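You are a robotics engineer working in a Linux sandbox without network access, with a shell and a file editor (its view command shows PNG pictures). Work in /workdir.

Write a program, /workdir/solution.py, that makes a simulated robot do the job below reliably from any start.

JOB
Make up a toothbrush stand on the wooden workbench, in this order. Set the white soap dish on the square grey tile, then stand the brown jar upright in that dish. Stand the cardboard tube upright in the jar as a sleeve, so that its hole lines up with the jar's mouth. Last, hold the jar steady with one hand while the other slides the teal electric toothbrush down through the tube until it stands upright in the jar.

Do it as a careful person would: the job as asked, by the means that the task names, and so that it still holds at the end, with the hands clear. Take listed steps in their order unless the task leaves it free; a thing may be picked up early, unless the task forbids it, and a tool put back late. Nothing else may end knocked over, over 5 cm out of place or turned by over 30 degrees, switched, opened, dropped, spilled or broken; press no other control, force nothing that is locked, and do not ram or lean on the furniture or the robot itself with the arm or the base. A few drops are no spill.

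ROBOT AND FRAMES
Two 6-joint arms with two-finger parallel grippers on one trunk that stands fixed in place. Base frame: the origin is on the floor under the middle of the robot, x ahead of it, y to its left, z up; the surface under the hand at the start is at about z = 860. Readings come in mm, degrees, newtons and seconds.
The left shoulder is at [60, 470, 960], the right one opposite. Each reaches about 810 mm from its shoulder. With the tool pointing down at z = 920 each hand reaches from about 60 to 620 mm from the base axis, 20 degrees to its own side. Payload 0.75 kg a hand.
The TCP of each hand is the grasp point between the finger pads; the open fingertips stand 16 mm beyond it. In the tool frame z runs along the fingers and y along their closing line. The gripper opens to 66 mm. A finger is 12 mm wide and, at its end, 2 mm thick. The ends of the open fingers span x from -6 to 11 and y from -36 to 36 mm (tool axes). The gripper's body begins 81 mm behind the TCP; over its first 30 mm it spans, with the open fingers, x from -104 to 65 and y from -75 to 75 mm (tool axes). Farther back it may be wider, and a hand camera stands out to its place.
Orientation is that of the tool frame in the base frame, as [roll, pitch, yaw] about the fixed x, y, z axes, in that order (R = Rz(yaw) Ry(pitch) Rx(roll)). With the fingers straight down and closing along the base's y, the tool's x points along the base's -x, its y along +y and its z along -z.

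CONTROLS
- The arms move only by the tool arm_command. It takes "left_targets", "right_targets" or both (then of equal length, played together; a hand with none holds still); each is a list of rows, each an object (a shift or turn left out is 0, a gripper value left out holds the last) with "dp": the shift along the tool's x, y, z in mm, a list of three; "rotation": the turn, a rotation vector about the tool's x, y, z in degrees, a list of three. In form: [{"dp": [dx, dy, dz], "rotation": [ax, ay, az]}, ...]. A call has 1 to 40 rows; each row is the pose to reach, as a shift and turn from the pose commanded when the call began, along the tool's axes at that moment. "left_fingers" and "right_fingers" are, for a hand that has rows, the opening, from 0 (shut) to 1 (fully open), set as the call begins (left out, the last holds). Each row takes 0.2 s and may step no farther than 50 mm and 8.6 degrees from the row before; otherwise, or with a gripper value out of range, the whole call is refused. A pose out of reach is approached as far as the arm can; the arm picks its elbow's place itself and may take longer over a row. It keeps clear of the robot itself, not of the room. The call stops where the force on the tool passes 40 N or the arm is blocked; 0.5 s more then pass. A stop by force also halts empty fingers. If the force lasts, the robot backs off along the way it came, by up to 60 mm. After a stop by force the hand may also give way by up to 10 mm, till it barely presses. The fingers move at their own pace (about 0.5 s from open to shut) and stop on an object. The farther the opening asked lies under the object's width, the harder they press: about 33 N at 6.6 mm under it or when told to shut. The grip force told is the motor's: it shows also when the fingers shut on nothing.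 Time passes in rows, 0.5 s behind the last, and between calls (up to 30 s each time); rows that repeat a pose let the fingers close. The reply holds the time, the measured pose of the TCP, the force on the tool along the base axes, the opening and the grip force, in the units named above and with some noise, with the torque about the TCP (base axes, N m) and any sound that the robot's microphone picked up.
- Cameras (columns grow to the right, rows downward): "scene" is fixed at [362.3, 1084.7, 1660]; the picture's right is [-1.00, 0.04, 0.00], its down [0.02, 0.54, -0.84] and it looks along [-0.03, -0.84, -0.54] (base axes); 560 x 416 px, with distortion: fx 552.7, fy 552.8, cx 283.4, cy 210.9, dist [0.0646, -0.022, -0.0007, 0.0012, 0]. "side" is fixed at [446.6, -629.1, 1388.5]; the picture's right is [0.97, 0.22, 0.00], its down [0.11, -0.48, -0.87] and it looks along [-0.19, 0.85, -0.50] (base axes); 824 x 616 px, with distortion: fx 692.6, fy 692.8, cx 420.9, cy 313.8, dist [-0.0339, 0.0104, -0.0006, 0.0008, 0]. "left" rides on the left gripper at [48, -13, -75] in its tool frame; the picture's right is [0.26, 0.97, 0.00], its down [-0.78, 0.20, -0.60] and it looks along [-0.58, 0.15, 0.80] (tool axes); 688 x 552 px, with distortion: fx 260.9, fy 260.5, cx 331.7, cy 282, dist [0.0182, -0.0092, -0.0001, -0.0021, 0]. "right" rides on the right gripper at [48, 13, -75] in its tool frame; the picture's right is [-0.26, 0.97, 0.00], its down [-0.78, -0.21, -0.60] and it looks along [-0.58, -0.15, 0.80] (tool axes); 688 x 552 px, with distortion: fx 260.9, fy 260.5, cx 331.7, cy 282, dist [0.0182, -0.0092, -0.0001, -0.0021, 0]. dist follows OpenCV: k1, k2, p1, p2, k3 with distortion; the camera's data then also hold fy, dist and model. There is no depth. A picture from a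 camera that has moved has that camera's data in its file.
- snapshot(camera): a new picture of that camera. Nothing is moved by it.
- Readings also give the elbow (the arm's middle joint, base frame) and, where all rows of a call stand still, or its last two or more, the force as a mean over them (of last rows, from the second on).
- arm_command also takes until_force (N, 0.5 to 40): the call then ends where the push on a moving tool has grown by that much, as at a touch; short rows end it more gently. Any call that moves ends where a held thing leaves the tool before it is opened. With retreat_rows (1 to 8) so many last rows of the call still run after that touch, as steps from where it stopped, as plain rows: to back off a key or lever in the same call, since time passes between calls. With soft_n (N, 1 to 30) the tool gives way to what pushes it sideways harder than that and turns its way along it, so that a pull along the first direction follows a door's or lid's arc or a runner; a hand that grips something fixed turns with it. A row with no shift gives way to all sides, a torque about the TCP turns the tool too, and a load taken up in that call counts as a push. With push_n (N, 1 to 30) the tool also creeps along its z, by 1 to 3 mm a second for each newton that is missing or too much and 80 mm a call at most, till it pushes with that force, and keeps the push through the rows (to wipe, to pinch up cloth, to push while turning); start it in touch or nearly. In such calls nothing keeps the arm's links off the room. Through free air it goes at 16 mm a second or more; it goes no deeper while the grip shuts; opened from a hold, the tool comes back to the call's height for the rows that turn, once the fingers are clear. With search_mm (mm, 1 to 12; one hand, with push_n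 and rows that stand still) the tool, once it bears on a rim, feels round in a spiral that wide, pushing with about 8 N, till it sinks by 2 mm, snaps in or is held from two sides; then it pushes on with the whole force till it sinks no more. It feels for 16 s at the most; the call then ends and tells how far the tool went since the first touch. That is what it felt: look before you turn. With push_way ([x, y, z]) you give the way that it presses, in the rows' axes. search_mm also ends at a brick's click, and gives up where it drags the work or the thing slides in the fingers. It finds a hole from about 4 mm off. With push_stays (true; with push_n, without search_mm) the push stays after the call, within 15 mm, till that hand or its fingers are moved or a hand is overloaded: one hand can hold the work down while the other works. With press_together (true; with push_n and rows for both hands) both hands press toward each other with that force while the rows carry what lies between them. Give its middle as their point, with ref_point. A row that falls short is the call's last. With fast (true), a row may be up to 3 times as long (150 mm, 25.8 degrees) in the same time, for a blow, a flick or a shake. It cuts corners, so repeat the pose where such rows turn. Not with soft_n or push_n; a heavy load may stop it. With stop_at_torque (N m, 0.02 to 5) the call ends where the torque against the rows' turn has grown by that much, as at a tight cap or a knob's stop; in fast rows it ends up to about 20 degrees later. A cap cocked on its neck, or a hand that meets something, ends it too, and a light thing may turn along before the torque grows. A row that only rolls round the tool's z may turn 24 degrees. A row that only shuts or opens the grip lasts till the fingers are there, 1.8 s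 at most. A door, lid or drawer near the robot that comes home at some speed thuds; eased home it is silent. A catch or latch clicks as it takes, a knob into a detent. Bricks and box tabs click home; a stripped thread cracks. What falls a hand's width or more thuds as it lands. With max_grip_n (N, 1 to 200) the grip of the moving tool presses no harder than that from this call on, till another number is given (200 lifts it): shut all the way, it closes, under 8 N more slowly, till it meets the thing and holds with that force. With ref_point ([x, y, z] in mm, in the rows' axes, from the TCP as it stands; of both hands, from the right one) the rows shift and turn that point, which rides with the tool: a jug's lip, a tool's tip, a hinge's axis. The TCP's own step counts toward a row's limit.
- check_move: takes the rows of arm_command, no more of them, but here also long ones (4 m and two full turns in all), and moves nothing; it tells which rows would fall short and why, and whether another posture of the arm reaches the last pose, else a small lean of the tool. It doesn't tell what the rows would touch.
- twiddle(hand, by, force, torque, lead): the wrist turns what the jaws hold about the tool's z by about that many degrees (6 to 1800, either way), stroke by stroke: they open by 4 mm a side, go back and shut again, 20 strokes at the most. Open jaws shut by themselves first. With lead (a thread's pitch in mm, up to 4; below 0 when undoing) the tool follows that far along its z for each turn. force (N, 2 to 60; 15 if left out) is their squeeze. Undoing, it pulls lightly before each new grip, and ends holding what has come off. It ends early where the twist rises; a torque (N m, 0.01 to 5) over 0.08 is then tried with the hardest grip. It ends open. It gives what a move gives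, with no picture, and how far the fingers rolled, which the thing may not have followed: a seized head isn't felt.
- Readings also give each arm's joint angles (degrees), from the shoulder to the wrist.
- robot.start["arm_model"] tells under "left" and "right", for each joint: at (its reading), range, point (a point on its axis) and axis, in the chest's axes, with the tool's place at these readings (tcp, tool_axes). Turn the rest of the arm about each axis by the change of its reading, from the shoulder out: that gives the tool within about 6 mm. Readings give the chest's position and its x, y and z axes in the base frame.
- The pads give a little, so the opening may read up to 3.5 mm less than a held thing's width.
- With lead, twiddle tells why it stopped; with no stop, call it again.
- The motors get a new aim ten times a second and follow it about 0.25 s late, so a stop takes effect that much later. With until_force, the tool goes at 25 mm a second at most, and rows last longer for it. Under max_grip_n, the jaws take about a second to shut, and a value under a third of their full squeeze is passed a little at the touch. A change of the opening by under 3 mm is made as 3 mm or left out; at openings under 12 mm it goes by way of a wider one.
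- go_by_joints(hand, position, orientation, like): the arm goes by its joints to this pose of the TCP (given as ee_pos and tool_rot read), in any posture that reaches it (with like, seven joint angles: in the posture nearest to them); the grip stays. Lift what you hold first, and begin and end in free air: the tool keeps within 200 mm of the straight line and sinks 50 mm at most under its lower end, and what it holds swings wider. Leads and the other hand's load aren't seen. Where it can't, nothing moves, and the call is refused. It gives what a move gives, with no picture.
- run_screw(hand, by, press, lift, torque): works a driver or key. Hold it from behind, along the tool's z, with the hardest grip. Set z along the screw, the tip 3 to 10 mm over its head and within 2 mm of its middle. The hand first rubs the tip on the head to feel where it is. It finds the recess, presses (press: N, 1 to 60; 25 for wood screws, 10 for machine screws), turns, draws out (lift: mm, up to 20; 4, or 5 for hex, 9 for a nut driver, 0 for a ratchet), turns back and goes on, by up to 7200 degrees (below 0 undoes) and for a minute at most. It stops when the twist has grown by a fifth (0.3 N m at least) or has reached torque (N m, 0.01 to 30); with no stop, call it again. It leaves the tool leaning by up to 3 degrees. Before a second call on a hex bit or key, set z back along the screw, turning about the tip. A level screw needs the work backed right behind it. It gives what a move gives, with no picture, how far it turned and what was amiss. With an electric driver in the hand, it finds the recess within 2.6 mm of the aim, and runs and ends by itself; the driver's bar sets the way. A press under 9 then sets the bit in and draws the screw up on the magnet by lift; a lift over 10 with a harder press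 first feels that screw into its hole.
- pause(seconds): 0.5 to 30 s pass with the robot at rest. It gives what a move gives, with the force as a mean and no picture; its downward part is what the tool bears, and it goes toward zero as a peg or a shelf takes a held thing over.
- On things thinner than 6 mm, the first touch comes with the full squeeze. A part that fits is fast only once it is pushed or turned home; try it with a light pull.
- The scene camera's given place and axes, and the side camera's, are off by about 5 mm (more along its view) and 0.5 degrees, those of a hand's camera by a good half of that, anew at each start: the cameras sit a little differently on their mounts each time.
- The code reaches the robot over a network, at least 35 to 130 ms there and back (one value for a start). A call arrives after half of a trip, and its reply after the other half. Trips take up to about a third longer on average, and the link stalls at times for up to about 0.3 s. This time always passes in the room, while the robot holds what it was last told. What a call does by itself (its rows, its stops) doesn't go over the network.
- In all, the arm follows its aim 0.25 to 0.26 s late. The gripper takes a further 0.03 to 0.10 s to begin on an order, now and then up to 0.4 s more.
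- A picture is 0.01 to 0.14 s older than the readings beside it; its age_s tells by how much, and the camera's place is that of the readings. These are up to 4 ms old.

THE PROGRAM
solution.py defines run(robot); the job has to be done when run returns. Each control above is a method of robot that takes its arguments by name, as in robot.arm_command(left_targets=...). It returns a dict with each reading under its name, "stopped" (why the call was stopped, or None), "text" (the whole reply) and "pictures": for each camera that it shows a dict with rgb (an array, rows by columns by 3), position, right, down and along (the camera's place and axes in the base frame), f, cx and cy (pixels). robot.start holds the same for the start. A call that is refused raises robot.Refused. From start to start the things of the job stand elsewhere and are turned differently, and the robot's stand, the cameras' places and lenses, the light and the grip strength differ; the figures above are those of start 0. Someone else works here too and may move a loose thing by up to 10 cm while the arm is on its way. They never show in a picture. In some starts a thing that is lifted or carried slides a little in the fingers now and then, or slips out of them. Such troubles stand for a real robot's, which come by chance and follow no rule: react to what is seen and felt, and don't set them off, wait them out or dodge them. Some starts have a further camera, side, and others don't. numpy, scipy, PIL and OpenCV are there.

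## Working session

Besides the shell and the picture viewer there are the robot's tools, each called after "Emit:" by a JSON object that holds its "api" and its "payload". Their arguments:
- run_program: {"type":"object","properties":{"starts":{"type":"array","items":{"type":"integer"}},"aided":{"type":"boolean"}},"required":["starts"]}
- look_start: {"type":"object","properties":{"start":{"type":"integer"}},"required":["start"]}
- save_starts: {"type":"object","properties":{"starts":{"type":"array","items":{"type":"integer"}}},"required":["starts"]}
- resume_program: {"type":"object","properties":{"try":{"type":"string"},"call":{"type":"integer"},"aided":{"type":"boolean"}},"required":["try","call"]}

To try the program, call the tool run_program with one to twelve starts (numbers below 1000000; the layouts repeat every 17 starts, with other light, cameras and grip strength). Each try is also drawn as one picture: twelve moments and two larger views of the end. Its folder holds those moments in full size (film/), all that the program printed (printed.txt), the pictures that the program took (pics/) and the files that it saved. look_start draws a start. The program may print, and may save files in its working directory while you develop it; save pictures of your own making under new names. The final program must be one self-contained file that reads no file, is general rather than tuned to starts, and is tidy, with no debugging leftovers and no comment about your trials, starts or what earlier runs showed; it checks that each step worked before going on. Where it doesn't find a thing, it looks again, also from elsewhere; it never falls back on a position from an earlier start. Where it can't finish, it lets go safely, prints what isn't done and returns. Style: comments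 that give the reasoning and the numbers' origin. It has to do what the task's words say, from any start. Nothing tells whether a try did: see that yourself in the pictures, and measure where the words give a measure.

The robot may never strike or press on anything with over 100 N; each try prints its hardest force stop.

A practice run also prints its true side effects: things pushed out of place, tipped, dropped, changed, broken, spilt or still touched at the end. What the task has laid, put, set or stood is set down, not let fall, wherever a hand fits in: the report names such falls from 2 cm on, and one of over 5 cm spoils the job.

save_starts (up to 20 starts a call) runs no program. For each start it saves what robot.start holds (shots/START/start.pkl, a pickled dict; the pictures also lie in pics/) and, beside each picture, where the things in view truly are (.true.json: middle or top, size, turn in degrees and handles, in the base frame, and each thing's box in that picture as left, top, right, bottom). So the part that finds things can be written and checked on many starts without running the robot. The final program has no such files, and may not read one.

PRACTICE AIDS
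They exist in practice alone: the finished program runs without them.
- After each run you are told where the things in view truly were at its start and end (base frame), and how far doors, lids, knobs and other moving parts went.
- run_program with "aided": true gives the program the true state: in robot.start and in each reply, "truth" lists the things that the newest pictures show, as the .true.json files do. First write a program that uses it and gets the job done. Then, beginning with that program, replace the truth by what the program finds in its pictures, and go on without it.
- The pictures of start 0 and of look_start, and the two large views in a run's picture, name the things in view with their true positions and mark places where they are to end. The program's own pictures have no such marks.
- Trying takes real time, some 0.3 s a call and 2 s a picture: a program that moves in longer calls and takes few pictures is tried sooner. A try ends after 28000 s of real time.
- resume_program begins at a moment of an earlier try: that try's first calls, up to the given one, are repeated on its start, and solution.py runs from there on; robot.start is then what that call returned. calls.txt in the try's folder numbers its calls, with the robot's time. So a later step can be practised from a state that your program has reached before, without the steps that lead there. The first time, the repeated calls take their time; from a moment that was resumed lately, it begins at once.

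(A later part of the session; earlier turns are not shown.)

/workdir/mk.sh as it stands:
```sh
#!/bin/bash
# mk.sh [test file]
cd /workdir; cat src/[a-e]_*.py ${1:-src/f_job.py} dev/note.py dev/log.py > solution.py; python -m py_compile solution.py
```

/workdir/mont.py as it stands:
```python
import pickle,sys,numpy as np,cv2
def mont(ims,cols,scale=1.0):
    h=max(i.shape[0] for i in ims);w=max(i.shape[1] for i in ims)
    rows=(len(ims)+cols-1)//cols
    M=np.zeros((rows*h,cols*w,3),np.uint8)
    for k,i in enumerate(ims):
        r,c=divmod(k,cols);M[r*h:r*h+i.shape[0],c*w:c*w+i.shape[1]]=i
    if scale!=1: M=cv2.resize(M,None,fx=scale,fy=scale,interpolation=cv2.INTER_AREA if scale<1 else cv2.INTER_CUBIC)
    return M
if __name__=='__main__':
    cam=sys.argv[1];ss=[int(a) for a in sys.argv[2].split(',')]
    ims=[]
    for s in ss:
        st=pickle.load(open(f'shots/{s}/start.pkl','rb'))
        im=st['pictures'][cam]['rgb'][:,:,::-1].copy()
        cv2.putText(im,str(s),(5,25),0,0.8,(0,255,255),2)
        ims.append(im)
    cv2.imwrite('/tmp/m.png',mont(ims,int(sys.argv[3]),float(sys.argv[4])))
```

```bash
cd /workdir && cat src/f_job.py dev/note.py dev/log.py
```

```text
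# ---------------------------------------------------------------------------------- the job

STANDOFF = 70       # the hand stops this far back along its fingers for a last look
TIP_CORNERS = np.array([(-2.0, 0, 16), (9, 0, 17)])


def round_grips(height, short, tilts, rolls=(0, 180)):
    """Tool poses, in a round thing's frame, whose pads cross its axis at this height.  The TCP
    stays `short` of the axis; the pads' middle line lies at x = 3 in the tool."""
    heading, tilt, roll = combinations(range(0, 360, 10), tilts, rolls)
    return shift(0, 0, height) @ attitude(heading, tilt, roll) @ shift(-3, 0, -short)


def wall_grips(dish):
    """The dish is wider than the fingers open, so they pinch the middle of a wall, which
    flares by 15 degrees; tilting along the wall lengthens the reach."""
    wall, heading, tilt, roll = combinations(range(4), (0, 180), (0, 15, 30, 40, 50), (0, 180))
    return (turn(Z, 90 * wall) @ shift(0, dish.core[1 - wall % 2] + 13, 14) @ turn(X, -15)
            @ attitude(heading, tilt, roll) @ shift(-3, 0, -11))


class Step:
    """Standing a thing on the floor of `seat`, lined up with `guide`, whose rim it has to pass.

    grips, opening, force: how it is taken; widths: the openings that mean it is held;
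    tolerance: how far it may stand from the guide's middle; liking: a cost for each grip.
    """

    def __init__(self, thing, seat, guide, grips, opening, force, widths, tolerance, liking):
        self.thing, self.seat, self.guide, self.grips = thing, seat, guide, grips
        self.opening, self.force, self.widths = opening, force, widths
        self.tolerance, self.liking = tolerance, liking(grips)

    def goal(self):
        return shift(*self.guide.middle()[:2], self.seat.pose[Z, 3] + self.seat.floor)

    def depth(self):
        """How far the thing's foot goes down past the guide's rim."""
        return self.guide.pose[Z, 3] + self.guide.height - self.goal()[Z, 3]

    def done(self):
        miss = self.thing.pose[:3, 3] - self.goal()[:3, 3]
        return (norm(miss[:2]) < self.tolerance and abs(miss[Z]) < 5
                and lean(self.thing.pose) < 7)


def steepness(grips):
    """Angle between the fingers and the thing's downward axis."""
    return 180 - lean(grips)


class Job(Bench):
    def __init__(self, robot):
        super().__init__(robot)
        tile, dish, jar, tube, brush = self.things
        self.steps = [
            # A long wall is nearer to the dish's weight than a short one.
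            Step(dish, tile, tile, wall_grips(dish), 32, 25, (1, 8), 20,
                 lambda g: np.abs(g[:, X, 3]) / 40 + steepness(g) / 60),
            # At 36 mm the jar is 63 mm wide, so the fingers just fit, above the dish's rim.
            Step(jar, dish, dish, round_grips(36, 7, (40, 48, 55, 62)), OPEN, 25, (56, 64.5), 16,
                 lambda g: np.abs(steepness(g) - 50) / 20),
            # Only the top 19 mm of the tube stay above the jar.  Card wants a light grip.
            Step(tube, jar, jar, round_grips(82, 9, (35, 45, 55, 65)), 62, 5, (33, 44), 7,
                 lambda g: np.abs(steepness(g) - 50) / 20),
            # The brush is held just above where the tube ends, the camera looking down it.
            Step(brush, jar, tube, round_grips(105, 7, (55, 62, 70)), 60, 25, (17, 30), 8,
                 lambda g: 3.0 * (g[:, Z, X] < 0))]
        self.holder = None      # the arm that steadies the jar
        self.origin = None      # where the thing in hand was taken from

    def plan(self, step, arms):
        """Choose the arm and the grip that serve best for both taking and setting down.
        Gives them and the arm's postures at the thing, over the goal and at the goal."""
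        thing, best = step.thing, (np.inf,)
        # Both ends of the tube are alike, so either may become its foot.
        poses = [thing.pose] + [thing.pose @ shift(0, 0, thing.height) @ turn(Y, 180)] * (
            thing is self.tube)
        for arm, pose in itertools.product(arms, poses):
            taking = pose @ step.grips
            # The fingers have to point down and to close about level.
            usable = (taking[:, Z, Z] < -0.3) & (np.abs(taking[:, Z, Y]) < (
                0.4 if lean(pose) < 45 else 0.08))
            cost = step.liking + np.where(usable, 0, np.inf)
            for approach in (taking, taking @ shift(0, 0, -STANDOFF), shift(0, 0, 25) @ taking):
                cost += self.strain(arm, approach, step.opening, (thing,))
            for k in np.argsort(cost)[:40]:
                if cost[k] >= best[0]:
                    break
                setting, extra = self.setting(arm, step, step.grips[k])
                q = arm.joints(np.array([taking[k], shift(0, 0, step.depth() + 15) @ setting, setting]))
                total = cost[k] + extra + np.abs(q[1] - q[0])[3:].sum() / 300
                if total < best[0]:
                    best = total, arm, pose, step.grips[k], q
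        if len(best) == 1:
            raise Setback(f"no grip on the {thing.name} is within reach")
        note("plan", thing.name, round(best[0], 1), best[1].name, int(steepness(best[3])), best[4][[0, 2]].round().astype(int).tolist())
        thing.pose = best[2]
        return best[1], best[3], best[4]

    def setting(self, arm, step, grip):
        """The best tool pose for standing the thing at its goal, turned any way, and its cost."""
        poses = step.goal() @ turn(Z, np.arange(0, 360, 10)) @ grip
        touch = (step.thing, *self.things[:self.things.index(step.thing)])
        cost = sum(self.strain(arm, way, np.mean(step.widths), touch) for way in
                   (poses, shift(0, 0, step.depth() + 20) @ poses, poses @ shift(0, 0, -STANDOFF)))
        if arm.load:
            cost += np.abs(arm.joints(poses) - arm.q)[:, 3:].sum(1) / 300
        return poses[cost.argmin()], cost.min()

    def grasp(self, arm, thing, grip, step, force):
        """Go to a thing, look once more from close by, and close the fingers on it."""
        planned = thing.pose
        self.travel(arm, arm.joints(planned @ grip @ shift(0, 0, -STANDOFF)))
        if abs(arm.width - step.opening) > 3:
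            arm.fingers(step.opening)
        for back in (27, 0):
            self.review(self.look(arm, *([self.other(arm), *self.fixed] if back else [])), thing)
            if norm(gap(thing.pose, planned)[:3]) > 12 or lean(inv(planned) @ thing.pose) > 12:
                raise Setback(f"the {thing.name} has been moved")
            # A round thing's turn about its axis means nothing, so the planned one is kept.
            if not thing.core.any():
                spin = gap(inv(planned) @ thing.pose, np.eye(4))[5]
                thing.pose = thing.pose @ turn(Z, -spin)
            goal = thing.pose @ grip @ shift(0, 0, -back)
            if back:
                arm.settle(goal, 0.7)
            else:
                arm.move(goal, 3)
                if norm(gap(goal, arm.tool())[:3]) > 1.5:
                    arm.move(goal, 3, free=False)
        note("at", thing.name, gap(arm.tool(), goal)[:3], quiet=True)
        arm.fingers(0, force)
        if not step.widths[0] < arm.width < step.widths[1]:
            raise Setback(f"the fingers closed to {arm.width} mm, not on the {thing.name}")

    def fetch(self, arm, step, grip):
        """Take the step's thing and lift it a little."""
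        self.grasp(arm, step.thing, grip, step, step.force)
        self.origin = step.thing.pose
        arm.load, arm.grip = step.thing, inv(grip)
        arm.move(shift(0, 0, 20) @ arm.tool(), SLOW)
        self.inspect_load(arm, step, self.look(arm, *self.fixed))

    def inspect_load(self, arm, step, views):
        """Measure how the thing lies in the fingers: it may have slid down or swung."""
        thing, tool = arm.load, arm.tool()
        pads = tool @ shift(3, 0, 8)
        starts = [shift(0, 0, -slide) @ pads @ turn(Y, swing) @ inv(pads) @ tool @ arm.grip
                  for slide, swing in ((0, 0), (7, 0), (14, 0), (0, 10), (0, -10), (0, 22), (0, -22))]
        fits = [thing.fit(views, start, HELD, self.known(thing), pads[:3, 3]) for start in starts]
        # The grip as last known is given up only for a clearly better fit.
        share, pose = max([(fits[0][0] + 0.04, fits[0][1])] + fits[1:], key=lambda fit: fit[0])
        note("load", thing.name, arm.width, round(share, 2), gap(pose, tool @ arm.grip))
        if share < 0.35 or not step.widths[0] < arm.width < step.widths[1]:
            raise Setback(f"the {thing.name} is not in the fingers")
        thing.pose, arm.grip = pose, inv(tool) @ pose

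    def deliver(self, arm, step):
        """Carry the thing over its goal, line it up by sight, lower it, and let go."""
        thing, cameras = step.thing, [arm, self.other(arm), *self.fixed]
        for _ in range(6):
            seated, cost = self.setting(arm, step, inv(arm.grip))
            if not np.isfinite(cost):
                raise Setback(f"the {thing.name} can't be brought to the {step.guide.name}")
            miss = thing.pose[:3, 3] - step.goal()[:3, 3]
            if norm(miss[:2]) > 15:
                self.travel(arm, arm.joints(shift(0, 0, step.depth() + 20) @ seated))
            arm.settle(shift(0, 0, step.depth() + 10) @ seated)
            views = self.look(*cameras)
            self.inspect_load(arm, step, views)
            self.review(views, step.guide)
            miss = thing.pose[:3, 3] - step.goal()[:3, 3]
            if norm(miss[:2]) < 2.5 and lean(thing.pose) < 2.5:
                break
        else:
            raise Setback(f"the {thing.name} doesn't line up with the {step.guide.name}")
        upright = turn(Z, np.degrees(np.arctan2(thing.pose[Y, X], thing.pose[X, X])))
        seated = step.goal() @ upright @ inv(arm.grip)
        # 1 mm beyond the seat makes a light touch, unless the fingers would meet the rim first.
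        spare = carry(seated, TIP_CORNERS)[:, Z].min() - step.goal()[Z, 3] - step.depth()
        stop = max(-1.0, 2.5 - spare)
        arm.settle(shift(0, 0, step.depth() + 6) @ seated, 0.8)
        for height in (stop + 6, stop):
            arm.move(shift(0, 0, height) @ seated, SLOW if height > stop else 2, free=False)
            short = gap(arm.tool(), shift(0, 0, height) @ seated)
            note("down", thing.name, round(height, 1), short[:3], arm.width)
        if short[Z] > 12:
            raise Setback(f"the {thing.name} doesn't go down into the {step.guide.name}")
        self.release(arm, step.opening)
        self.inspect(thing, step.goal() @ upright, self.look(*cameras))

    def release(self, arm, opening):
        """Open the fingers and draw them back."""
        arm.load = None
        arm.fingers(opening)
        arm.move(arm.tool() @ shift(0, 0, -STANDOFF), 6)

    def inspect(self, thing, expected, views):
        """Measure how a thing stands that has just been set down."""
        share, pose = thing.fit(views, expected, LEANING, self.known(thing))
        note("stands", thing.name, round(share, 2), gap(pose, expected))
        thing.pose, thing.views = pose, list(views)
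        if share < 0.4:
            self.find(thing)
        elif lean(pose) < 3 and abs(pose[Z, 3] - expected[Z, 3]) < 3:
            # It stands flat on its seat, which is known better than the pictures tell it.
            flat = shift(*(thing.middle(pose) - thing.middle(expected)) * (1, 1, 0)) @ expected
            thing.pose = thing.fit(views, flat, NUDGED, self.known(thing))[1]

    def steady(self, arm, against):
        """Hold the jar where it stands.  The hand comes in low and flat, with its camera
        beneath, which leaves the space over the tube to the brush."""
        grips = round_grips(38, 8, (58, 63, 68), (0,))
        cost = sum(self.strain(arm, self.jar.pose @ grips @ shift(0, 0, -back), OPEN,
                               (self.jar, self.tube, self.dish), against) for back in (0, STANDOFF))
        if not np.isfinite(cost.min()):
            raise Setback("the jar can't be reached to steady it")
        note("steady", round(cost.min(), 1), int(steepness(grips[cost.argmin()])), arm.joints(self.jar.pose @ grips[cost.argmin()]))
        self.grasp(arm, self.jar, grips[cost.argmin()], self.steps[1], 12)
        self.holder = arm

    def let_jar_go(self):
        if self.holder:
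            holder, self.holder = self.holder, None
            self.release(holder, OPEN)

    def perform(self, step):
        """Carry out a step, or what is left of it if the thing is still in hand."""
        arm = next((arm for arm in self.arms if arm.load), None)
        if not arm:
            arms = [self.other(self.holder)] if self.holder else self.arms
            arm, grip, postures = self.plan(step, arms)
            if step.thing is not self.brush:
                self.watch(self.other(arm), step.goal()[:3, 3] + (0, 0, step.depth()), postures)
            elif not self.holder:
                self.watch(arm, self.tube.middle(), [PARKED])
                self.steady(self.other(arm), postures)
                self.review(self.look(arm, *self.fixed), self.jar, self.tube)
                arm, grip, _ = self.plan(step, [arm])
            self.fetch(arm, step, grip)
        self.deliver(arm, step)
        self.let_jar_go()
        self.stand_back()

    def stand_back(self):
        """Park the free hands and look over everything."""
        for arm in self.arms:
            if not arm.load and arm is not self.holder:
                self.travel(arm, PARKED)
        self.review(self.look(*self.arms, *self.fixed))

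    def recover(self, step):
        """After a setback: keep what is still held, else draw back and find the thing anew."""
        for arm in self.arms:
            if arm.load:
                try:
                    self.inspect_load(arm, step, self.look(*self.arms, *self.fixed))
                    rise = step.goal()[Z, 3] + step.depth() + 15 - arm.load.pose[Z, 3]
                    arm.move(shift(0, 0, np.clip(rise, 0, 110)) @ arm.tool(), SLOW)
                except Setback:
                    arm.load = None
                    arm.fingers(step.opening)
                    arm.move(shift(0, 0, 20) @ arm.tool() @ shift(0, 0, -STANDOFF), 8)
                    self.find(step.thing)
            elif arm is not self.holder and self.clearance(arm, arm.q) < 15:
                self.release(arm, OPEN if arm.width > 20 else step.opening)

    def work(self):
        self.survey()
        for _ in range(len(self.steps) + 10):
            step = next((step for step in self.steps if not step.done()), None)
            if step is None:
                return
            try:
                self.perform(step)
            except Setback as setback:
                print("Trying again:", setback)
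                self.recover(step)
        raise Setback("too many attempts")


def run(robot):
    job = Job(robot)
    try:
        job.work()
        print("The toothbrush stand is made up.")
    except (Setback, robot.Refused) as trouble:
        print("Not finished:", trouble)

_NOTES=[]
def note(*a,quiet=False):
    s=' '.join(str(np.round(x,1)) if isinstance(x,np.ndarray) else str(x) for x in a)
    _NOTES.append(f'#{len(_G[0].log) if _G else 0} '+s)
_G=[]
_print=print
def print(*a):
    note('!!',*a); _print(*a)


# ---- development wrapper: logs every reply
import pickle, time, traceback
_run = run
class _Log:
    def __init__(s, robot):
        s._r = robot; s.start = robot.start; s.Refused = robot.Refused; s.log = [('start', {}, robot.start)]
    def __getattr__(s, name):
        def call(**k):
            try: r = getattr(s._r, name)(**k)
            except s.Refused as e: s.log.append((name, k, {'refused': str(e)})); raise
            s.log.append((name, k, r)); return r
        return call
def run(robot):
    np.set_printoptions(suppress=True, precision=1, linewidth=200)
    g = _Log(robot); _G.append(g)
    try: _run(g)
    except Exception: _print(traceback.format_exc()[-900:])
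    finally: pickle.dump(g.log, open('log.pkl', 'wb')); open('notes.txt', 'w').write('\n'.join(_NOTES)+'\n')
```

```bash
cd /workdir && ./mk.sh && cat off.py && cat m.py && ls runs
```

```text
import pickle,glob,time,sys,os
from mont import mont
def load_src(upto='z'):
    for f in sorted(glob.glob('/workdir/src/*.py')):
        if os.path.basename(f)[0]<=upto: exec(compile(open(f).read(),f,'exec'),globals())
load_src()
np.set_printoptions(suppress=True,precision=2,linewidth=200)
NAMES=dict(tile='spare floor tile',dish='soap dish',jar='refill jar',tube='cardboard roll core',brush='electric toothbrush')
def survey(d,n=99):
    L=pickle.load(open(d+'/log.pkl','rb'))
    class R: start=L[0][2]
    arms={h:Arm(R,h) for h in('left','right')}; V=[]
    for i,(nm,k,r) in enumerate(L):
        if 'left_ee_pos' in r:
            for a in arms.values(): a.read(r)
        for c,p in r.get('pictures',{}).items():
            if i==0 and c not in arms: continue
            if len(V)<n: v=View(p,arms.get(c)); v.post={a:(a.q,a.width) for a in arms.values()}; v.name=c; V.append(v)
    for a in arms.values(): fit_mount(a,[v for v in V if v.arm is a])
    for v in V: v.mask_robot(v.post); v.pose[:]=v.expected()
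    T={t['name']:t for t in L[0][2]['truth']}
    return list(arms.values()),V,{k:T[n] for k,n in NAMES.items() if n in T}
def img(v,mask=True,s=1):
    im=v.picture['rgb'][:,:,::-1].copy()
    if mask: im[v.robot>0,0]=140
    return cv2.resize(im,None,fx=s,fy=s,interpolation=cv2.INTER_CUBIC) if s!=1 else im
def dots(im,uv,col=(0,255,0),s=1,r=1):
    for u in uv.reshape(-1,2):
        if np.abs(u).max()<3000: cv2.circle(im,tuple(np.int32(((u+.5)*s-.5)*16)),int(r*12),col,-1,cv2.LINE_AA,4)
def stats(C):
    res={v:[] for v in C.views}
    for a,ra,b,rb,w in C.links:
        e=norm(on_bench(a,ra)[0]-on_bench(b,rb)[0],axis=1); res[a]+=list(e); res[b]+=list(e)
    for v in C.views: print(v.name[:2],len(res[v]),np.round(np.median(res[v]),2) if res[v] else '-',gap(v.pose,v.expected()).round(1) if not v.arm else np.round(norm(gap(v.pose,v.expected())[:3]),1),end=' | ')
    print()
def cached(s):
    arms,V,T=survey(glob.glob(f'/workdir/runs/00[56]_start{s}')[0]); P,F=pickle.load(open(f'/workdir/cache/{s}.pkl','rb'))
    for a,f in zip(arms,F): a.fault=f
    for v,p in zip(V,P): v.pose[:]=p; v.robot[:]=0; v.mask_robot(v.post); v.grain=Grain(v,3.)
    return arms,V,T
def overlay(v,th,pose,others=(),size=200,reach=4,out=360):
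    e=th.edges(v,pose,reach,others); c=v.project(carry(pose,np.array([[0,0,th.height/2]])))[0]
    if len(e)<6: return None
    uv=v.project(e[:,:3]); c=(uv.max(0)+uv.min(0))/2; size=max((uv.max(0)-uv.min(0)).max()*1.35,40); s=out/size
    M=np.array([[s,0,out/2-c[0]*s],[0,s,out/2-c[1]*s]]); im=cv2.warpAffine(v.picture['rgb'][:,:,::-1].copy(),M,(out,out),flags=cv2.INTER_CUBIC)
    f=lambda u:u*s+M[:,2]
    dots(im,f(uv),(0,255,0),r=1.2); dots(im,f(v.project(e[:,:3]+e[:,3:6]*e[:,6:7])[e[:,7]>.05]),(0,0,255),r=1.2)
    return im
import sys,cv2,glob,os
from mont import mont
# usage: m.py out cols scale files...
ims=[]
for f in sys.argv[4:]:
    im=cv2.imread(f); cv2.putText(im,os.path.basename(f)[:-4],(5,18),0,0.55,(0,255,255),1); ims.append(im)
cv2.imwrite(sys.argv[1],mont(ims,int(sys.argv[2]),float(sys.argv[3])))
002_start4
003_start1
003_start13
003_start7
003_start8
004_start12
004_start2
005_start0
005_start2
006_start20
006_start22
006_start26
006_start29
007_start22
```

Emit:
{"api": "run_program", "payload": {"starts": [0,22], "aided": true}}

```text
start 0: the program ran to its end; ended at 406 s after 235 calls; force stops 0; side effects: refill jar tipped; refill jar is still touched; picture: runs/008_start0/film.png
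truly, at the start (base frame, mm): soap dish middle [337.0, -115.0, 871.0], turned 115.0 degrees; spare floor tile middle [432.0, 163.0, 864.0], turned 61.0 degrees; refill jar middle [370.0, 4.0, 897.0], turned 7.0 degrees; cardboard roll core middle [375.0, 320.0, 880.0], turned 90.0 degrees; electric toothbrush middle [455.0, 355.0, 971.0], turned 161.0 degrees; soap blank middle [537.0, -25.0, 869.0], turned -126.0 degrees; soap end middle [571.0, 200.0, 865.0], turned -114.0 degrees; scaled tap aerator middle [580.0, 350.0, 867.0], turned -90.0 degrees; soap blank middle [562.0, -135.0, 869.0], turned -103.0 degrees; soap end middle [580.0, 140.0, 865.0], turned -64.0 degrees; tap aerator middle [589.0, 390.0, 867.0], turned -90.0 degrees; tap aerator middle [579.0, 430.0, 867.0], turned -90.0 degrees; soap blank middle [547.0, -220.0, 869.0], turned -62.0 degrees; soap end middle [582.0, 80.0, 865.0], turned -69.0 degrees; scaled shower rose middle [557.0, 530.0, 871.0], turned -90.0 degrees; travel soap case lid middle [525.0, -330.0, 891.0], turned to -0.0 degrees (shut 0.0, open 100.0)
truly, at the end (base frame, mm): soap dish middle [427.0, 151.0, 879.0], turned 152.0 degrees; spare floor tile middle [432.0, 163.0, 864.0], turned 61.0 degrees; refill jar middle [262.0, -440.0, 1176.0], turned -99.0 degrees; cardboard roll core middle [476.0, -255.0, 880.0], turned 167.0 degrees; electric toothbrush middle [468.0, -325.0, 871.0], turned -9.0 degrees; jaw of peg one middle [294.0, -485.0, 865.0], turned to -0.0 degrees (shut 0.0, open 16.0); spring clothes peg middle [301.0, -491.0, 865.0], turned -103.0 degrees; jaw of peg four middle [334.0, -486.0, 865.0], turned to -0.0 degrees (shut 0.0, open 16.0); spring clothes peg middle [341.0, -491.0, 865.0], turned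 -99.0 degrees; jaw of peg two middle [294.0, -586.0, 865.0], turned to -0.0 degrees (shut 0.0, open 16.0); spring clothes peg middle [301.0, -591.0, 865.0], turned -98.0 degrees; jaw of peg five middle [334.0, -586.0, 865.0], turned to -0.0 degrees (shut 0.0, open 16.0); spring clothes peg middle [341.0, -591.0, 865.0], turned -98.0 degrees; jaw of peg three middle [293.0, -686.0, 865.0], turned to -0.0 degrees (shut 0.0, open 16.0); spring clothes peg middle [301.0, -691.0, 865.0], turned -90.0 degrees; jaw of peg six middle [333.0, -687.0, 865.0], turned to -0.0 degrees (shut 0.0, open 16.0)
truly, parts that move: travel soap case lid turns from 0 (shut) to 100 (open) degrees: -0 at the start, -0 to -0 on the way, -0 at the end; jaw of peg one turns from 0 (shut) to 16 (open) degrees: -0 at the start, -0 to -0 on the way, -0 at the end; jaw of peg four turns from 0 (shut) to 16 (open) degrees: -0 at the start, -0 to -0 on the way, -0 at the end; jaw of peg two turns from 0 (shut) to 16 (open) degrees: -0 at the start, -0 to -0 on the way, -0 at the end; jaw of peg five turns from 0 (shut) to 16 (open) degrees: -0 at the start, -0 to -0 on the way, -0 at the end; jaw of peg three turns from 0 (shut) to 16 (open) degrees: -0 at the start, -0 to -0 on the way, -0 at the end; jaw of peg six turns from 0 (shut) to 16 (open) degrees: -0 at the start, -0 to -0 on the way, -0 at the end; soap press lever turns from 0 (shut) to 62 (open) degrees: -0 at the start, -0 to -0 on the way, -0 at the end
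Trying again: the brush is nowhere to be seen
The toothbrush stand is made up.

start 22: the program ran to its end; ended at 371 s after 218 calls; force stops 0; side effects: refill jar tipped; core leans, it doesn't stand upright; refill jar is still touched; picture: runs/008_start22/film.png
truly, at the start (base frame, mm): soap dish middle [303.0, -107.0, 871.0], turned -33.0 degrees; spare floor tile middle [402.0, 142.0, 864.0], turned 169.0 degrees; refill jar middle [443.0, -53.0, 897.0], turned 17.0 degrees; cardboard roll core middle [375.0, 270.0, 880.0], turned 90.0 degrees; electric toothbrush middle [470.0, 290.0, 971.0], turned -40.0 degrees; soap blank middle [537.0, -75.0, 869.0], turned -126.0 degrees; soap end middle [571.0, 150.0, 865.0], turned -114.0 degrees; soap end middle [580.0, 90.0, 865.0], turned -64.0 degrees; scaled tap aerator middle [580.0, 300.0, 867.0], turned -90.0 degrees; soap blank middle [562.0, -185.0, 869.0], turned -103.0 degrees; soap end middle [582.0, 30.0, 865.0], turned -69.0 degrees; tap aerator middle [589.0, 340.0, 867.0], turned -90.0 degrees; soap blank middle [547.0, -270.0, 869.0], turned -62.0 degrees; tap aerator middle [579.0, 380.0, 867.0], turned -90.0 degrees
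truly, at the end (base frame, mm): soap dish middle [404.0, 122.0, 879.0], turned 6.0 degrees; spare floor tile middle [402.0, 142.0, 864.0], turned 169.0 degrees; refill jar middle [254.0, -436.0, 1178.0], turned -69.0 degrees; cardboard roll core middle [265.0, -438.0, 1184.0], turned -175.0 degrees; electric toothbrush middle [387.0, 295.0, 875.0], turned 27.0 degrees; jaw of peg one middle [294.0, -535.0, 865.0], turned to -0.0 degrees (shut 0.0, open 16.0); spring clothes peg middle [301.0, -541.0, 865.0], turned -103.0 degrees; jaw of peg two middle [294.0, -636.0, 865.0], turned to -0.0 degrees (shut 0.0, open 16.0); spring clothes peg middle [301.0, -641.0, 865.0], turned -98.0 degrees; jaw of peg five middle [334.0, -636.0, 865.0], turned to -0.0 degrees (shut 0.0, open 16.0); spring clothes peg middle [341.0, -641.0, 865.0], turned -98.0 degrees; travel soap case lid middle [525.0, -380.0, 891.0], turned to -0.0 degrees (shut 0.0, open 100.0); travel soap case middle [527.0, -380.0, 874.0], turned -90.0 degrees; scaled shower rose middle [557.0, 480.0, 871.0], turned -90.0 degrees; jaw of peg three middle [293.0, -736.0, 865.0], turned to -0.0 degrees (shut 0.0, open 16.0); spring clothes peg middle [301.0, -741.0, 865.0], turned -90.0 degrees
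truly, parts that move: jaw of peg one turns from 0 (shut) to 16 (open) degrees: -0 at the start, -0 to -0 on the way, -0 at the end; jaw of peg four turns from 0 (shut) to 16 (open) degrees: -0 at the start, -0 to -0 on the way, -0 at the end; jaw of peg two turns from 0 (shut) to 16 (open) degrees: -0 at the start, -0 to -0 on the way, -0 at the end; jaw of peg five turns from 0 (shut) to 16 (open) degrees: -0 at the start, -0 to -0 on the way, -0 at the end; travel soap case lid turns from 0 (shut) to 100 (open) degrees: -0 at the start, -0 to -0 on the way, -0 at the end; soap press lever turns from 0 (shut) to 62 (open) degrees: -0 at the start, -0 to -0 on the way, -0 at the end; soap press die slides from 0 (shut) to 28 (open) mm: 0 at the start, 0 to 0 on the way, 0 at the end; soap press tray slides from 0 (shut) to 85 (open) mm: 0 at the start, 0 to 0 on the way, 0 at the end
Trying again: the brush doesn't go down into the tube
Not finished: the brush is nowhere to be seen
```

```bash
cd /workdir && cat runs/008_start0/notes.txt; echo; cat runs/008_start22/notes.txt
```

```text
#29 search tile [97.2 31.  24.4 21.4] [432.6 162.6 860. ]
#29 search dish [91.6 29.7 20.4 20.4] [ 337.1 -115.6  860. ]
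#29 search jar [88.4 38.4 34.1 26.8] [370.3   3.4 860. ]
#29 search brush [88.2 23.1 15.4 13. ] [455.3 354.8 860. ]
#29 search tube [64.  64.  41.2 41.2] [420.6 320.1 880.6]
#29 plan dish 0.8 left 33 [[73, 47, 57, -22, 51, 13], [53, 20, 103, -38, 41, 45]]
#29 watch 3.0 [ 45.3  35.9  36.3  19.9  89.  -42. ]
#36 review tile 0.95 0.95 173 [-0.2 -0.2]
#36 review dish 0.94 0.94 204 [ 0.3 -0. ]
#36 review jar 0.84 0.84 255 [-0.  -0.2]
#36 review tube 0.58 0.59 134 [ 0.4 -0.7]
#36 review brush 0.87 0.88 228 [-0.2  0.3]
#42 review dish 0.61 0.75 59 [ 0.7 -0.5]
#43 at dish [ 1.  -0.5  0.4]
#48 load dish 3.1 0.86 [-1.4  0.7  0.3  0.2 -0.3  0.6]
#54 load dish 3.1 0.84 [-0.1  0.4 -0.7  0.6 -0.8 -0.1]
#54 review tile 0.87 0.88 125 [-0.1 -0.1]
#54 review jar 0.88 0.88 151 [-0.  -0.2]
#54 review brush 0.87 0.87 137 [-0.1 -0.6]
#60 down dish 5.0 [-0.1  0.3 -0.3] 3.1
#61 down dish -1.0 [ 0.8 -0.2  1.3] 3.1
#67 stands dish 0.91 [ 0.6 -0.2  0.6 -0.1  0.2  0.4]
#73 review tile 0.95 0.95 153 [-0.  0.]
#73 review dish 0.89 0.9 246 [ 0.1 -0.1]
#73 review jar 0.86 0.87 199 [-0.2  0.1]
#73 review tube 0.67 0.66 195 [-0.3 -0.4]
#73 review brush 0.88 0.9 269 [-0.2 -0.6]
#73 plan jar 0.2 left 48 [[69, 31, 89, -58, 47, 93], [54, 16, 111, -65, 42, 101]]
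#73 watch 3.2 [ 28.9   7.4  83.6  39.3  70.4 -67.8]
#80 review tile 0.94 0.94 143 [-0.  -0.3]
#80 review dish 0.9 0.87 284 [ 0.2 -0.5]
#80 review jar 0.87 0.86 300 [-0.4 -0.2]
#80 review tube 0.51 0.52 84 [ 0.8 -0.4]
#80 review brush 0.77 0.76 227 [-0.2 -0.4]
#86 review jar 0.76 0.74 41 [-0.4  0. ]
#87 at jar [-0.5  0.9 -0.3]
#92 load jar 62.9 0.92 [ 0.7 -0.6  0.1 -0.8 -1.1  0. ]
#98 load jar 62.9 0.89 [-0.8  0.4  0.3  0.3  1.1 -0. ]
#98 review tile 0.9 0.89 124 [-0.2 -0.2]
#98 review dish 0.86 0.8 209 [ 0.1 -0.7]
#98 review tube 0.7 0.77 67 [-0.  -0.7]
#98 review brush 0.76 0.84 202 [-0.5 -1.1]
#101 down jar 5.0 [-0.4 -0.3 -0.4] 62.9
#102 down jar -1.0 [0.4 0.1 1. ] 62.9
#108 stands jar 0.8 [-0.8 -1.2  0.2 -0.4  1.4  0. ]
#114 review tile 0.94 0.94 139 [-0.2  0.1]
#114 review dish 0.87 0.87 202 [-0.   0.3]
#114 review jar 0.86 0.86 235 [ 0.5 -0.1]
#114 review tube 0.66 0.67 189 [-0.3 -0.6]
#114 review brush 0.87 0.91 298 [-0.4 -0.8]
#114 plan tube 1.0 left 54 [[43, -9, 145, -55, 29, -92], [56, 12, 111, -70, 47, 102]]
#114 watch 2.6 [ 35.6  29.6  44.3  46.9  71.9 124.9]
#121 review tile 0.93 0.94 184 [-0.2 -0.1]
#121 review dish 0.87 0.89 247 [-0.  -0.1]
#121 review jar 0.75 0.75 247 [0.5 0.2]
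#121 review tube 0.6 0.67 237 [-0.3 -0.8]
#121 review brush 0.73 0.87 235 [-0.7 -0.2]
#124 review tube 0.72 0.8 83 [ 0.2 -0.5]
#126 at tube [ 0.4  0.7 -0.2]
#131 load tube 39.7 0.83 [-0.1 -1.7  0.3  0.  -0.3 -1.3]
#140 load tube 39.7 0.92 [ 4.7 -1.8 -1.2 -1.4 -3.4  0. ]
#140 review tile 0.9 0.92 137 [-0.4 -0.1]
#140 review dish 0.86 0.85 192 [-0.2 -0. ]
#140 review jar 0.8 0.81 184 [ 0.3 -0.5]
#140 review brush 0.77 0.86 207 [-0.5 -0.5]
#149 load tube 39.7 0.88 [ 0.2 -0.1  0.3 -0.2 -0.3  0. ]
#149 review tile 0.9 0.91 138 [-0.4 -0.1]
#149 review dish 0.88 0.88 192 [-0.2 -0. ]
#149 review jar 0.8 0.8 189 [ 0.1 -0.1]
#149 review brush 0.8 0.85 207 [-0.5 -0.5]
#151 down tube 6.1 [-0.1 -1.8  1.5] 39.7
#152 down tube 0.1 [ 0.5 -0.9  0.7] 39.7
#158 stands tube 0.74 [-1.5 -0.8 -0.3 -0.2  1.6 -0. ]
#164 review tile 0.94 0.94 139 [-0.2 -0.1]
#164 review dish 0.87 0.87 202 [-0.1  0.2]
#164 review jar 0.81 0.8 196 [ 0.2 -0.1]
#164 review tube 0.81 0.82 148 [ 0.  -0.4]
#164 review brush 0.86 0.89 268 [-0.4 -0.8]
#164 plan brush 0.2 left 70 [[44, 13, 120, -78, 73, -51], [56, 9, 122, -104, 45, -52]]
#164 watch 1.6 [ 58.8  12.   81.9 -23.7  80.8  75.7]
#165 steady 0.9 68 [ 48.7  58.3  46.4  76.   38.8 -87.1]
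#170 review tile 0.82 0.84 100 [-0.2 -0. ]
#170 review dish 0.78 0.76 176 [0.1 0.4]
#170 review jar 0.75 0.72 163 [-0.4 -0. ]
#170 review tube 0.82 0.85 116 [0.4 0.2]
#170 review brush 0.89 0.91 203 [-0.3 -0.7]
#176 review dish 0.55 0.46 60 [0.2 0.5]
#176 review jar 0.55 0.55 30 [-0.1 -0.3]
#177 at jar [-0.3  0.5 -1. ]
#181 review tile 0.84 0.87 75 [-0.4  0.1]
#181 review dish 0.88 0.84 84 [0.3 0.1]
#181 review jar 0.6 0.74 54 [-0.5  1.2]
#181 review tube 0.47 0.76 43 [-0.1  1.6]
#181 review brush 0.85 0.89 191 [-0.4 -0.7]
#181 plan brush 0.3 left 70 [[-11, 8, 129, 90, 63, 46], [26, 6, 126, 119, 37, 42]]
#186 review tile 0.87 0.86 64 [-0.3  0.3]
#186 review dish 0.78 0.69 186 [0.2 0.5]
#186 review brush 0.82 0.87 176 [-0.6  0.3]
#192 review brush 0.79 0.8 98 [-0.1  0.6]
#193 at brush [ 0.1  0.  -1. ]
#198 load brush 21.7 0.87 [-1.7  1.1 -5.1 -0.1  0.6 -0. ]
#208 load brush 21.4 0.82 [ 0.1  2.3 -0.2  0.9 -0.2  0.1]
#208 review tile 0.86 0.87 64 [-0.3 -0.5]
#208 review dish 0.76 0.77 147 [ 0.6 -0.1]
#208 review tube 0.5 0.47 28 [-0.1  0.3]
#211 down brush 5.0 [-0.1 -0.7  1.4] 23.6
#212 down brush -1.0 [ 0.  -0.6 -0.9] 23.6
#218 stands brush 0.39 [-2.4  1.3  0.2  1.2 -0.8 -0. ]
#222 search brush [42.8 19.7 19.2  9.3] [445.8  94.7 867.9]
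#229 search brush [21.3 20.  16.3  9.7] [451.2 146.9 876.2]
#236 search brush [16.1 12.8  8.8  8.7] [697.1 536.5 860. ]
#236 !! Trying again: the brush is nowhere to be seen
#236 !! The toothbrush stand is made up.

#29 search tile [96.7 29.6 27.3 23.5] [403.2 141.6 859.9]
#29 search dish [89.1 32.7 28.  25.3] [ 304.6 -107.4  860. ]
#29 search jar [84.8 44.6 27.2 27.1] [444.4 -53.2 859.9]
#29 search brush [88.9 20.9 20.5 15.4] [470.3 289.3 860. ]
#29 search tube [65.5 65.5 39.  39. ] [330.8 270.1 880.6]
#29 plan dish 0.5 left 21 [[61, 42, 61, 9, 58, 23], [41, 12, 110, -2, 38, 51]]
#29 watch 3.1 [ 95.8  12.7  80.2 -38.1  73.1  72.3]
#36 review tile 0.94 0.94 185 [0.  0.1]
#36 review dish 0.86 0.86 269 [ 0.3 -0.4]
#36 review jar 0.84 0.85 212 [-0.2 -0.1]
#36 review tube 0.72 0.76 263 [ 0.  -0.6]
#36 review brush 0.9 0.89 315 [-0.2 -0.2]
#40 review dish 0.85 0.85 44 [ 0.4 -0.6]
#41 at dish [ 1.1 -0.1  0.3]
#46 load dish 3.2 0.95 [-1.2  1.6 -1.1  1.  -0.1 -0.1]
#53 load dish 3.2 0.94 [-0.   0.4  0.3  1.  -0.4  0.4]
#53 review tile 0.91 0.92 143 [ 0.1 -0.1]
#53 review jar 0.78 0.79 154 [ 0.1 -0.2]
#53 review tube 0.75 0.85 226 [ 0.  -1.2]
#53 review brush 0.86 0.87 220 [-0.  -0.3]
#59 down dish 5.0 [-0.4 -0.2  0.6] 3.2
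#60 down dish -1.0 [ 0.  -0.3  2.4] 3.2
#66 stands dish 0.93 [ 0.6 -0.4  0.6  1.  -0.  -0.2]
#72 review tile 0.91 0.9 140 [0.1 0.2]
#72 review dish 0.89 0.92 205 [-0.4 -0.2]
#72 review jar 0.87 0.86 218 [-0.1 -0.1]
#72 review tube 0.78 0.8 283 [-0.2 -0.5]
#72 review brush 0.87 0.88 300 [ 0.  -0.2]
#72 plan jar 0.3 left 48 [[63, 45, 62, -47, 49, 69], [58, 17, 110, -62, 47, 99]]
#72 watch 3.2 [ 30.4  15.1  64.8  47.8  72.6 116.2]
#79 review tile 0.93 0.92 158 [0.1 0.1]
#79 review dish 0.83 0.87 234 [-0.6 -0.3]
#79 review jar 0.82 0.84 304 [-0.1 -0.3]
#79 review tube 0.69 0.7 248 [ 0.1 -0.5]
#79 review brush 0.87 0.87 329 [-0.  -0.2]
#85 review jar 0.61 0.6 40 [-0.1 -0.1]
#86 at jar [-0.6  0.9 -0.9]
#91 load jar 60.3 0.86 [ 1.6 -0.4  0.6 -0.6 -1.2 -0. ]
#98 load jar 60.3 0.88 [-1.4 -0.2  0.9 -0.1  1.8  0. ]
#98 review tile 0.91 0.91 145 [0.1 0.3]
#98 review dish 0.78 0.83 189 [-0.6 -0.2]
#98 review tube 0.78 0.8 206 [-0.1 -1.1]
#98 review brush 0.89 0.86 364 [-0.2  0.1]
#100 down jar 5.0 [-1.1 -0.5 -0.1] 60.3
#101 down jar -1.0 [-1.2 -0.9  1.2] 60.5
#107 stands jar 0.81 [-2.2 -1.3  0.2 -0.2  0.8  0. ]
#113 review tile 0.9 0.88 112 [0.2 0.1]
#113 review dish 0.93 0.92 165 [ 0.3 -0.2]
#113 review jar 0.8 0.8 200 [0. 0.]
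#113 review tube 0.77 0.77 258 [-0.2 -0.5]
#113 review brush 0.86 0.86 273 [ 0.1 -0.2]
#113 plan tube 2.5 left 45 [[56, -1, 143, -76, 38, -64], [56, 8, 110, -50, 42, 76]]
#113 watch 2.3 [ 38.6  35.7  44.1  36.3  83.8 -65.9]
#120 review tile 0.93 0.93 166 [-0.1 -0. ]
#120 review dish 0.94 0.93 253 [ 0.2 -0.5]
#120 review jar 0.74 0.77 295 [ 0.2 -0.4]
#120 review tube 0.67 0.69 294 [-0.2 -0.1]
#120 review brush 0.87 0.85 344 [-0.2  0.2]
#124 review dish 0.77 0.86 62 [ 0.6 -0.9]
#124 review tube 0.69 0.71 92 [-0.2 -0.5]
#126 at tube [ 0.7  0.4 -0.3]
#131 load tube 39.8 0.9 [-0.6  1.3 -0.5 -0.   0.5  1. ]
#140 load tube 39.8 0.97 [-0.2  0.3 -0.3  0.7  0.5  0. ]
#140 review tile 0.91 0.91 134 [-0.2 -0.1]
#140 review dish 0.93 0.93 201 [-0.2 -0.5]
#140 review jar 0.69 0.71 200 [ 0.3 -0.1]
#140 review brush 0.84 0.8 330 [-0.3 -0.3]
#143 down tube 7.7 [-0.1 -0.3  0.6] 39.8
#144 down tube 1.7 [-1.4 -1.7  0.2] 39.8
#150 stands tube 0.79 [-1.7 -4.  -0.2 -1.5  0.2  0. ]
#156 review tile 0.87 0.87 111 [0.1 0.1]
#156 review dish 0.93 0.92 166 [ 0.2 -0.3]
#156 review jar 0.74 0.78 160 [-0.4 -0.3]
#156 review tube 0.81 0.81 147 [ 0.2 -0.1]
#156 review brush 0.86 0.86 276 [-0.1 -0.2]
#156 plan brush 0.2 left 70 [[-2, 14, 119, 90, 64, 45], [27, 7, 126, 111, 44, 42]]
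#156 watch 1.7 [ 72.9  13.3  91.6 -38.8  79.3  93.4]
#157 steady 0.1 63 [ 48.9  55.   49.7  66.7  49.6 -86.8]
#162 review tile 0.91 0.91 136 [-0. -0.]
#162 review dish 0.85 0.86 208 [ 0.4 -0.3]
#162 review jar 0.73 0.76 166 [ 0.  -0.3]
#162 review tube 0.86 0.86 117 [ 0.2 -0.1]
#162 review brush 0.9 0.91 374 [ 0.  -0.4]
#168 review dish 0.69 0.83 62 [ 0.8 -1.5]
#168 review jar 0.71 0.73 30 [-0.5  0.5]
#169 at jar [ 0.3 -0.  -0. ]
#173 review tile 0.89 0.89 103 [ 0.1 -0. ]
#173 review dish 0.86 0.89 111 [ 0.5 -0.5]
#173 review jar 0.66 0.69 61 [0.7 0.1]
#173 review tube 0.87 0.84 55 [0.5 0.4]
#173 review brush 0.91 0.9 282 [-0.1 -0.3]
#173 plan brush 0.2 left 70 [[-2, 14, 119, 90, 64, 45], [27, 7, 126, 111, 44, 42]]
#178 review tile 0.78 0.78 74 [0.1 0.4]
#178 review dish 0.76 0.79 161 [ 0.1 -0.7]
#178 review brush 0.84 0.85 252 [ 0.1 -0.4]
#180 review brush 0.77 0.81 98 [-0.1  0.9]
#181 at brush [ 0.7  0.4 -0.1]
#186 load brush 22.6 0.9 [-1.8  0.5 -0.7  0.6  0.9  0. ]
#194 load brush 22.6 0.91 [ 1.   1.4  1.4  0.1 -0.2 -0. ]
#194 review tile 0.87 0.87 97 [ 0.1 -0.2]
#194 review dish 0.74 0.84 149 [ 0.1 -0.9]
#194 review tube 0.7 0.69 32 [-0.2  0.4]
#196 down brush 5.0 [ 6.7 -0.4 43.4] 23.5
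#197 down brush -1.0 [ 7.4  0.6 38.6] 23.8
#197 !! Trying again: the brush doesn't go down into the tube
#201 load brush 23.8 0.15 [-13.3 -35.9   8.5 -20.6   7.3  -1.8]
#207 search brush [10.9 10.1  9.2  7.4] [263.3 485.9 860. ]
#212 search brush [10.3 10.2  9.8  7.3] [398.9 196.4 867.9]
#219 search brush [19.9 10.8 10.1  7.8] [702.  315.1 860. ]
#219 !! Not finished: the brush is nowhere to be seen
```

View /workdir/runs/008_start0/film.png

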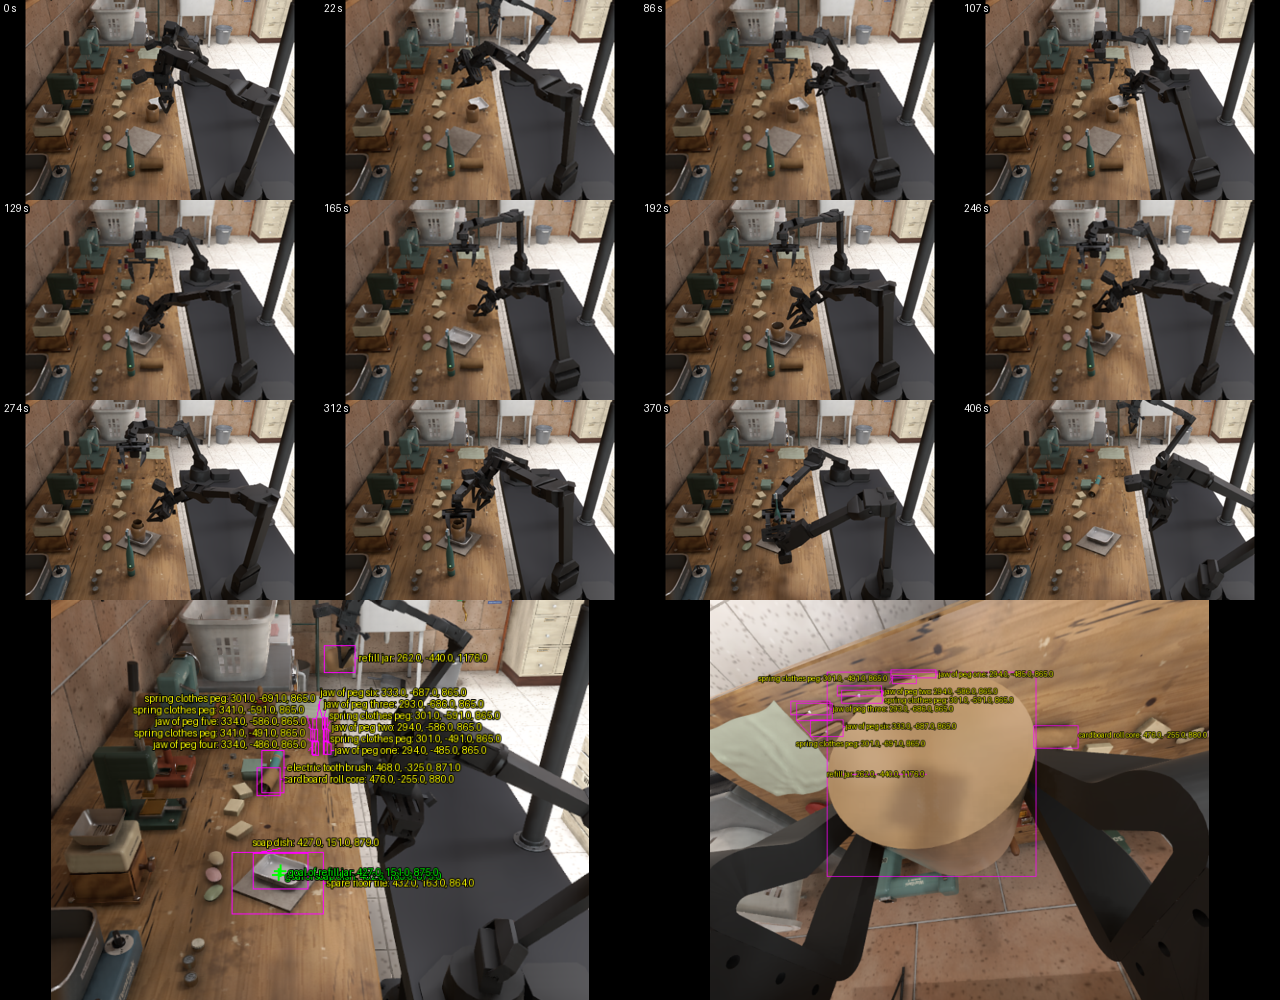

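```bash
cd /workdir && ls runs/008_start0/pics | grep png | tail -42 | tr '\n' ' '; echo; ls runs/008_start22/pics | grep png| tail -40 | tr '\n' ' '; sed -n 205,216p runs/008_start0/calls.txt | cut -c1-250; sed -n 194,199p runs/008_start22/calls.txt | cut -c1-250
```

```text
176_left.png 177_right.png 178_scene.png 179_side.png 182_left.png 183_right.png 184_scene.png 185_side.png 188_right.png 189_left.png 190_scene.png 191_side.png 197_right.png 201_left.png 202_scene.png 203_side.png 205_left.png 206_right.png 207_scene.png 208_side.png 214_left.png 219_left.png 220_scene.png 221_side.png 228_left.png 229_right.png 230_scene.png 231_side.png 238_left.png 239_right.png 240_scene.png 241_side.png 242_left.png 243_right.png 244_scene.png 245_side.png 247_left.png 249_left.png 251_left.png 255_right.png 257_right.png 259_right.png 
170_right.png 171_scene.png 172_side.png 175_left.png 176_right.png 177_scene.png 178_side.png 181_right.png 182_left.png 183_scene.png 184_side.png 190_right.png 194_left.png 195_scene.png 196_side.png 198_left.png 199_right.png 200_scene.png 201_side.png 203_left.png 207_left.png 208_scene.png 209_side.png 214_left.png 215_right.png 216_scene.png 217_side.png 221_left.png 222_right.png 223_scene.png 224_side.png 227_left.png 228_right.png 229_scene.png 230_side.png 232_left.png 234_left.png 238_right.png 240_right.png 242_right.png 205 350.4 s snapshot
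206 350.6 s snapshot
207 350.7 s snapshot
208 353.4 s arm_command
209 355.0 s arm_command
210 360.4 s arm_command
211 362.4 s arm_command
212 364.6 s arm_command
213 368.3 s arm_command
214 368.4 s snapshot
215 368.5 s snapshot
216 368.7 s snapshot
194 321.6 s arm_command
195 326.6 s arm_command
196 332.8 s arm_command
197 332.8 s snapshot
198 332.9 s snapshot
199 333.0 s snapshot
```

```bash
cd /workdir && d=runs/008_start0/pics; python m.py /tmp/a.png 4 0.6 $d/228_left.png $d/229_right.png $d/230_scene.png $d/231_side.png $d/238_left.png $d/239_right.png $d/240_scene.png $d/241_side.png; d=runs/008_start22/pics; python m.py /tmp/b.png 4 0.6 $d/214_left.png $d/215_right.png $d/216_scene.png $d/217_side.png $d/221_left.png $d/222_right.png $d/223_scene.png $d/224_side.png
```

```text
(no output)
```

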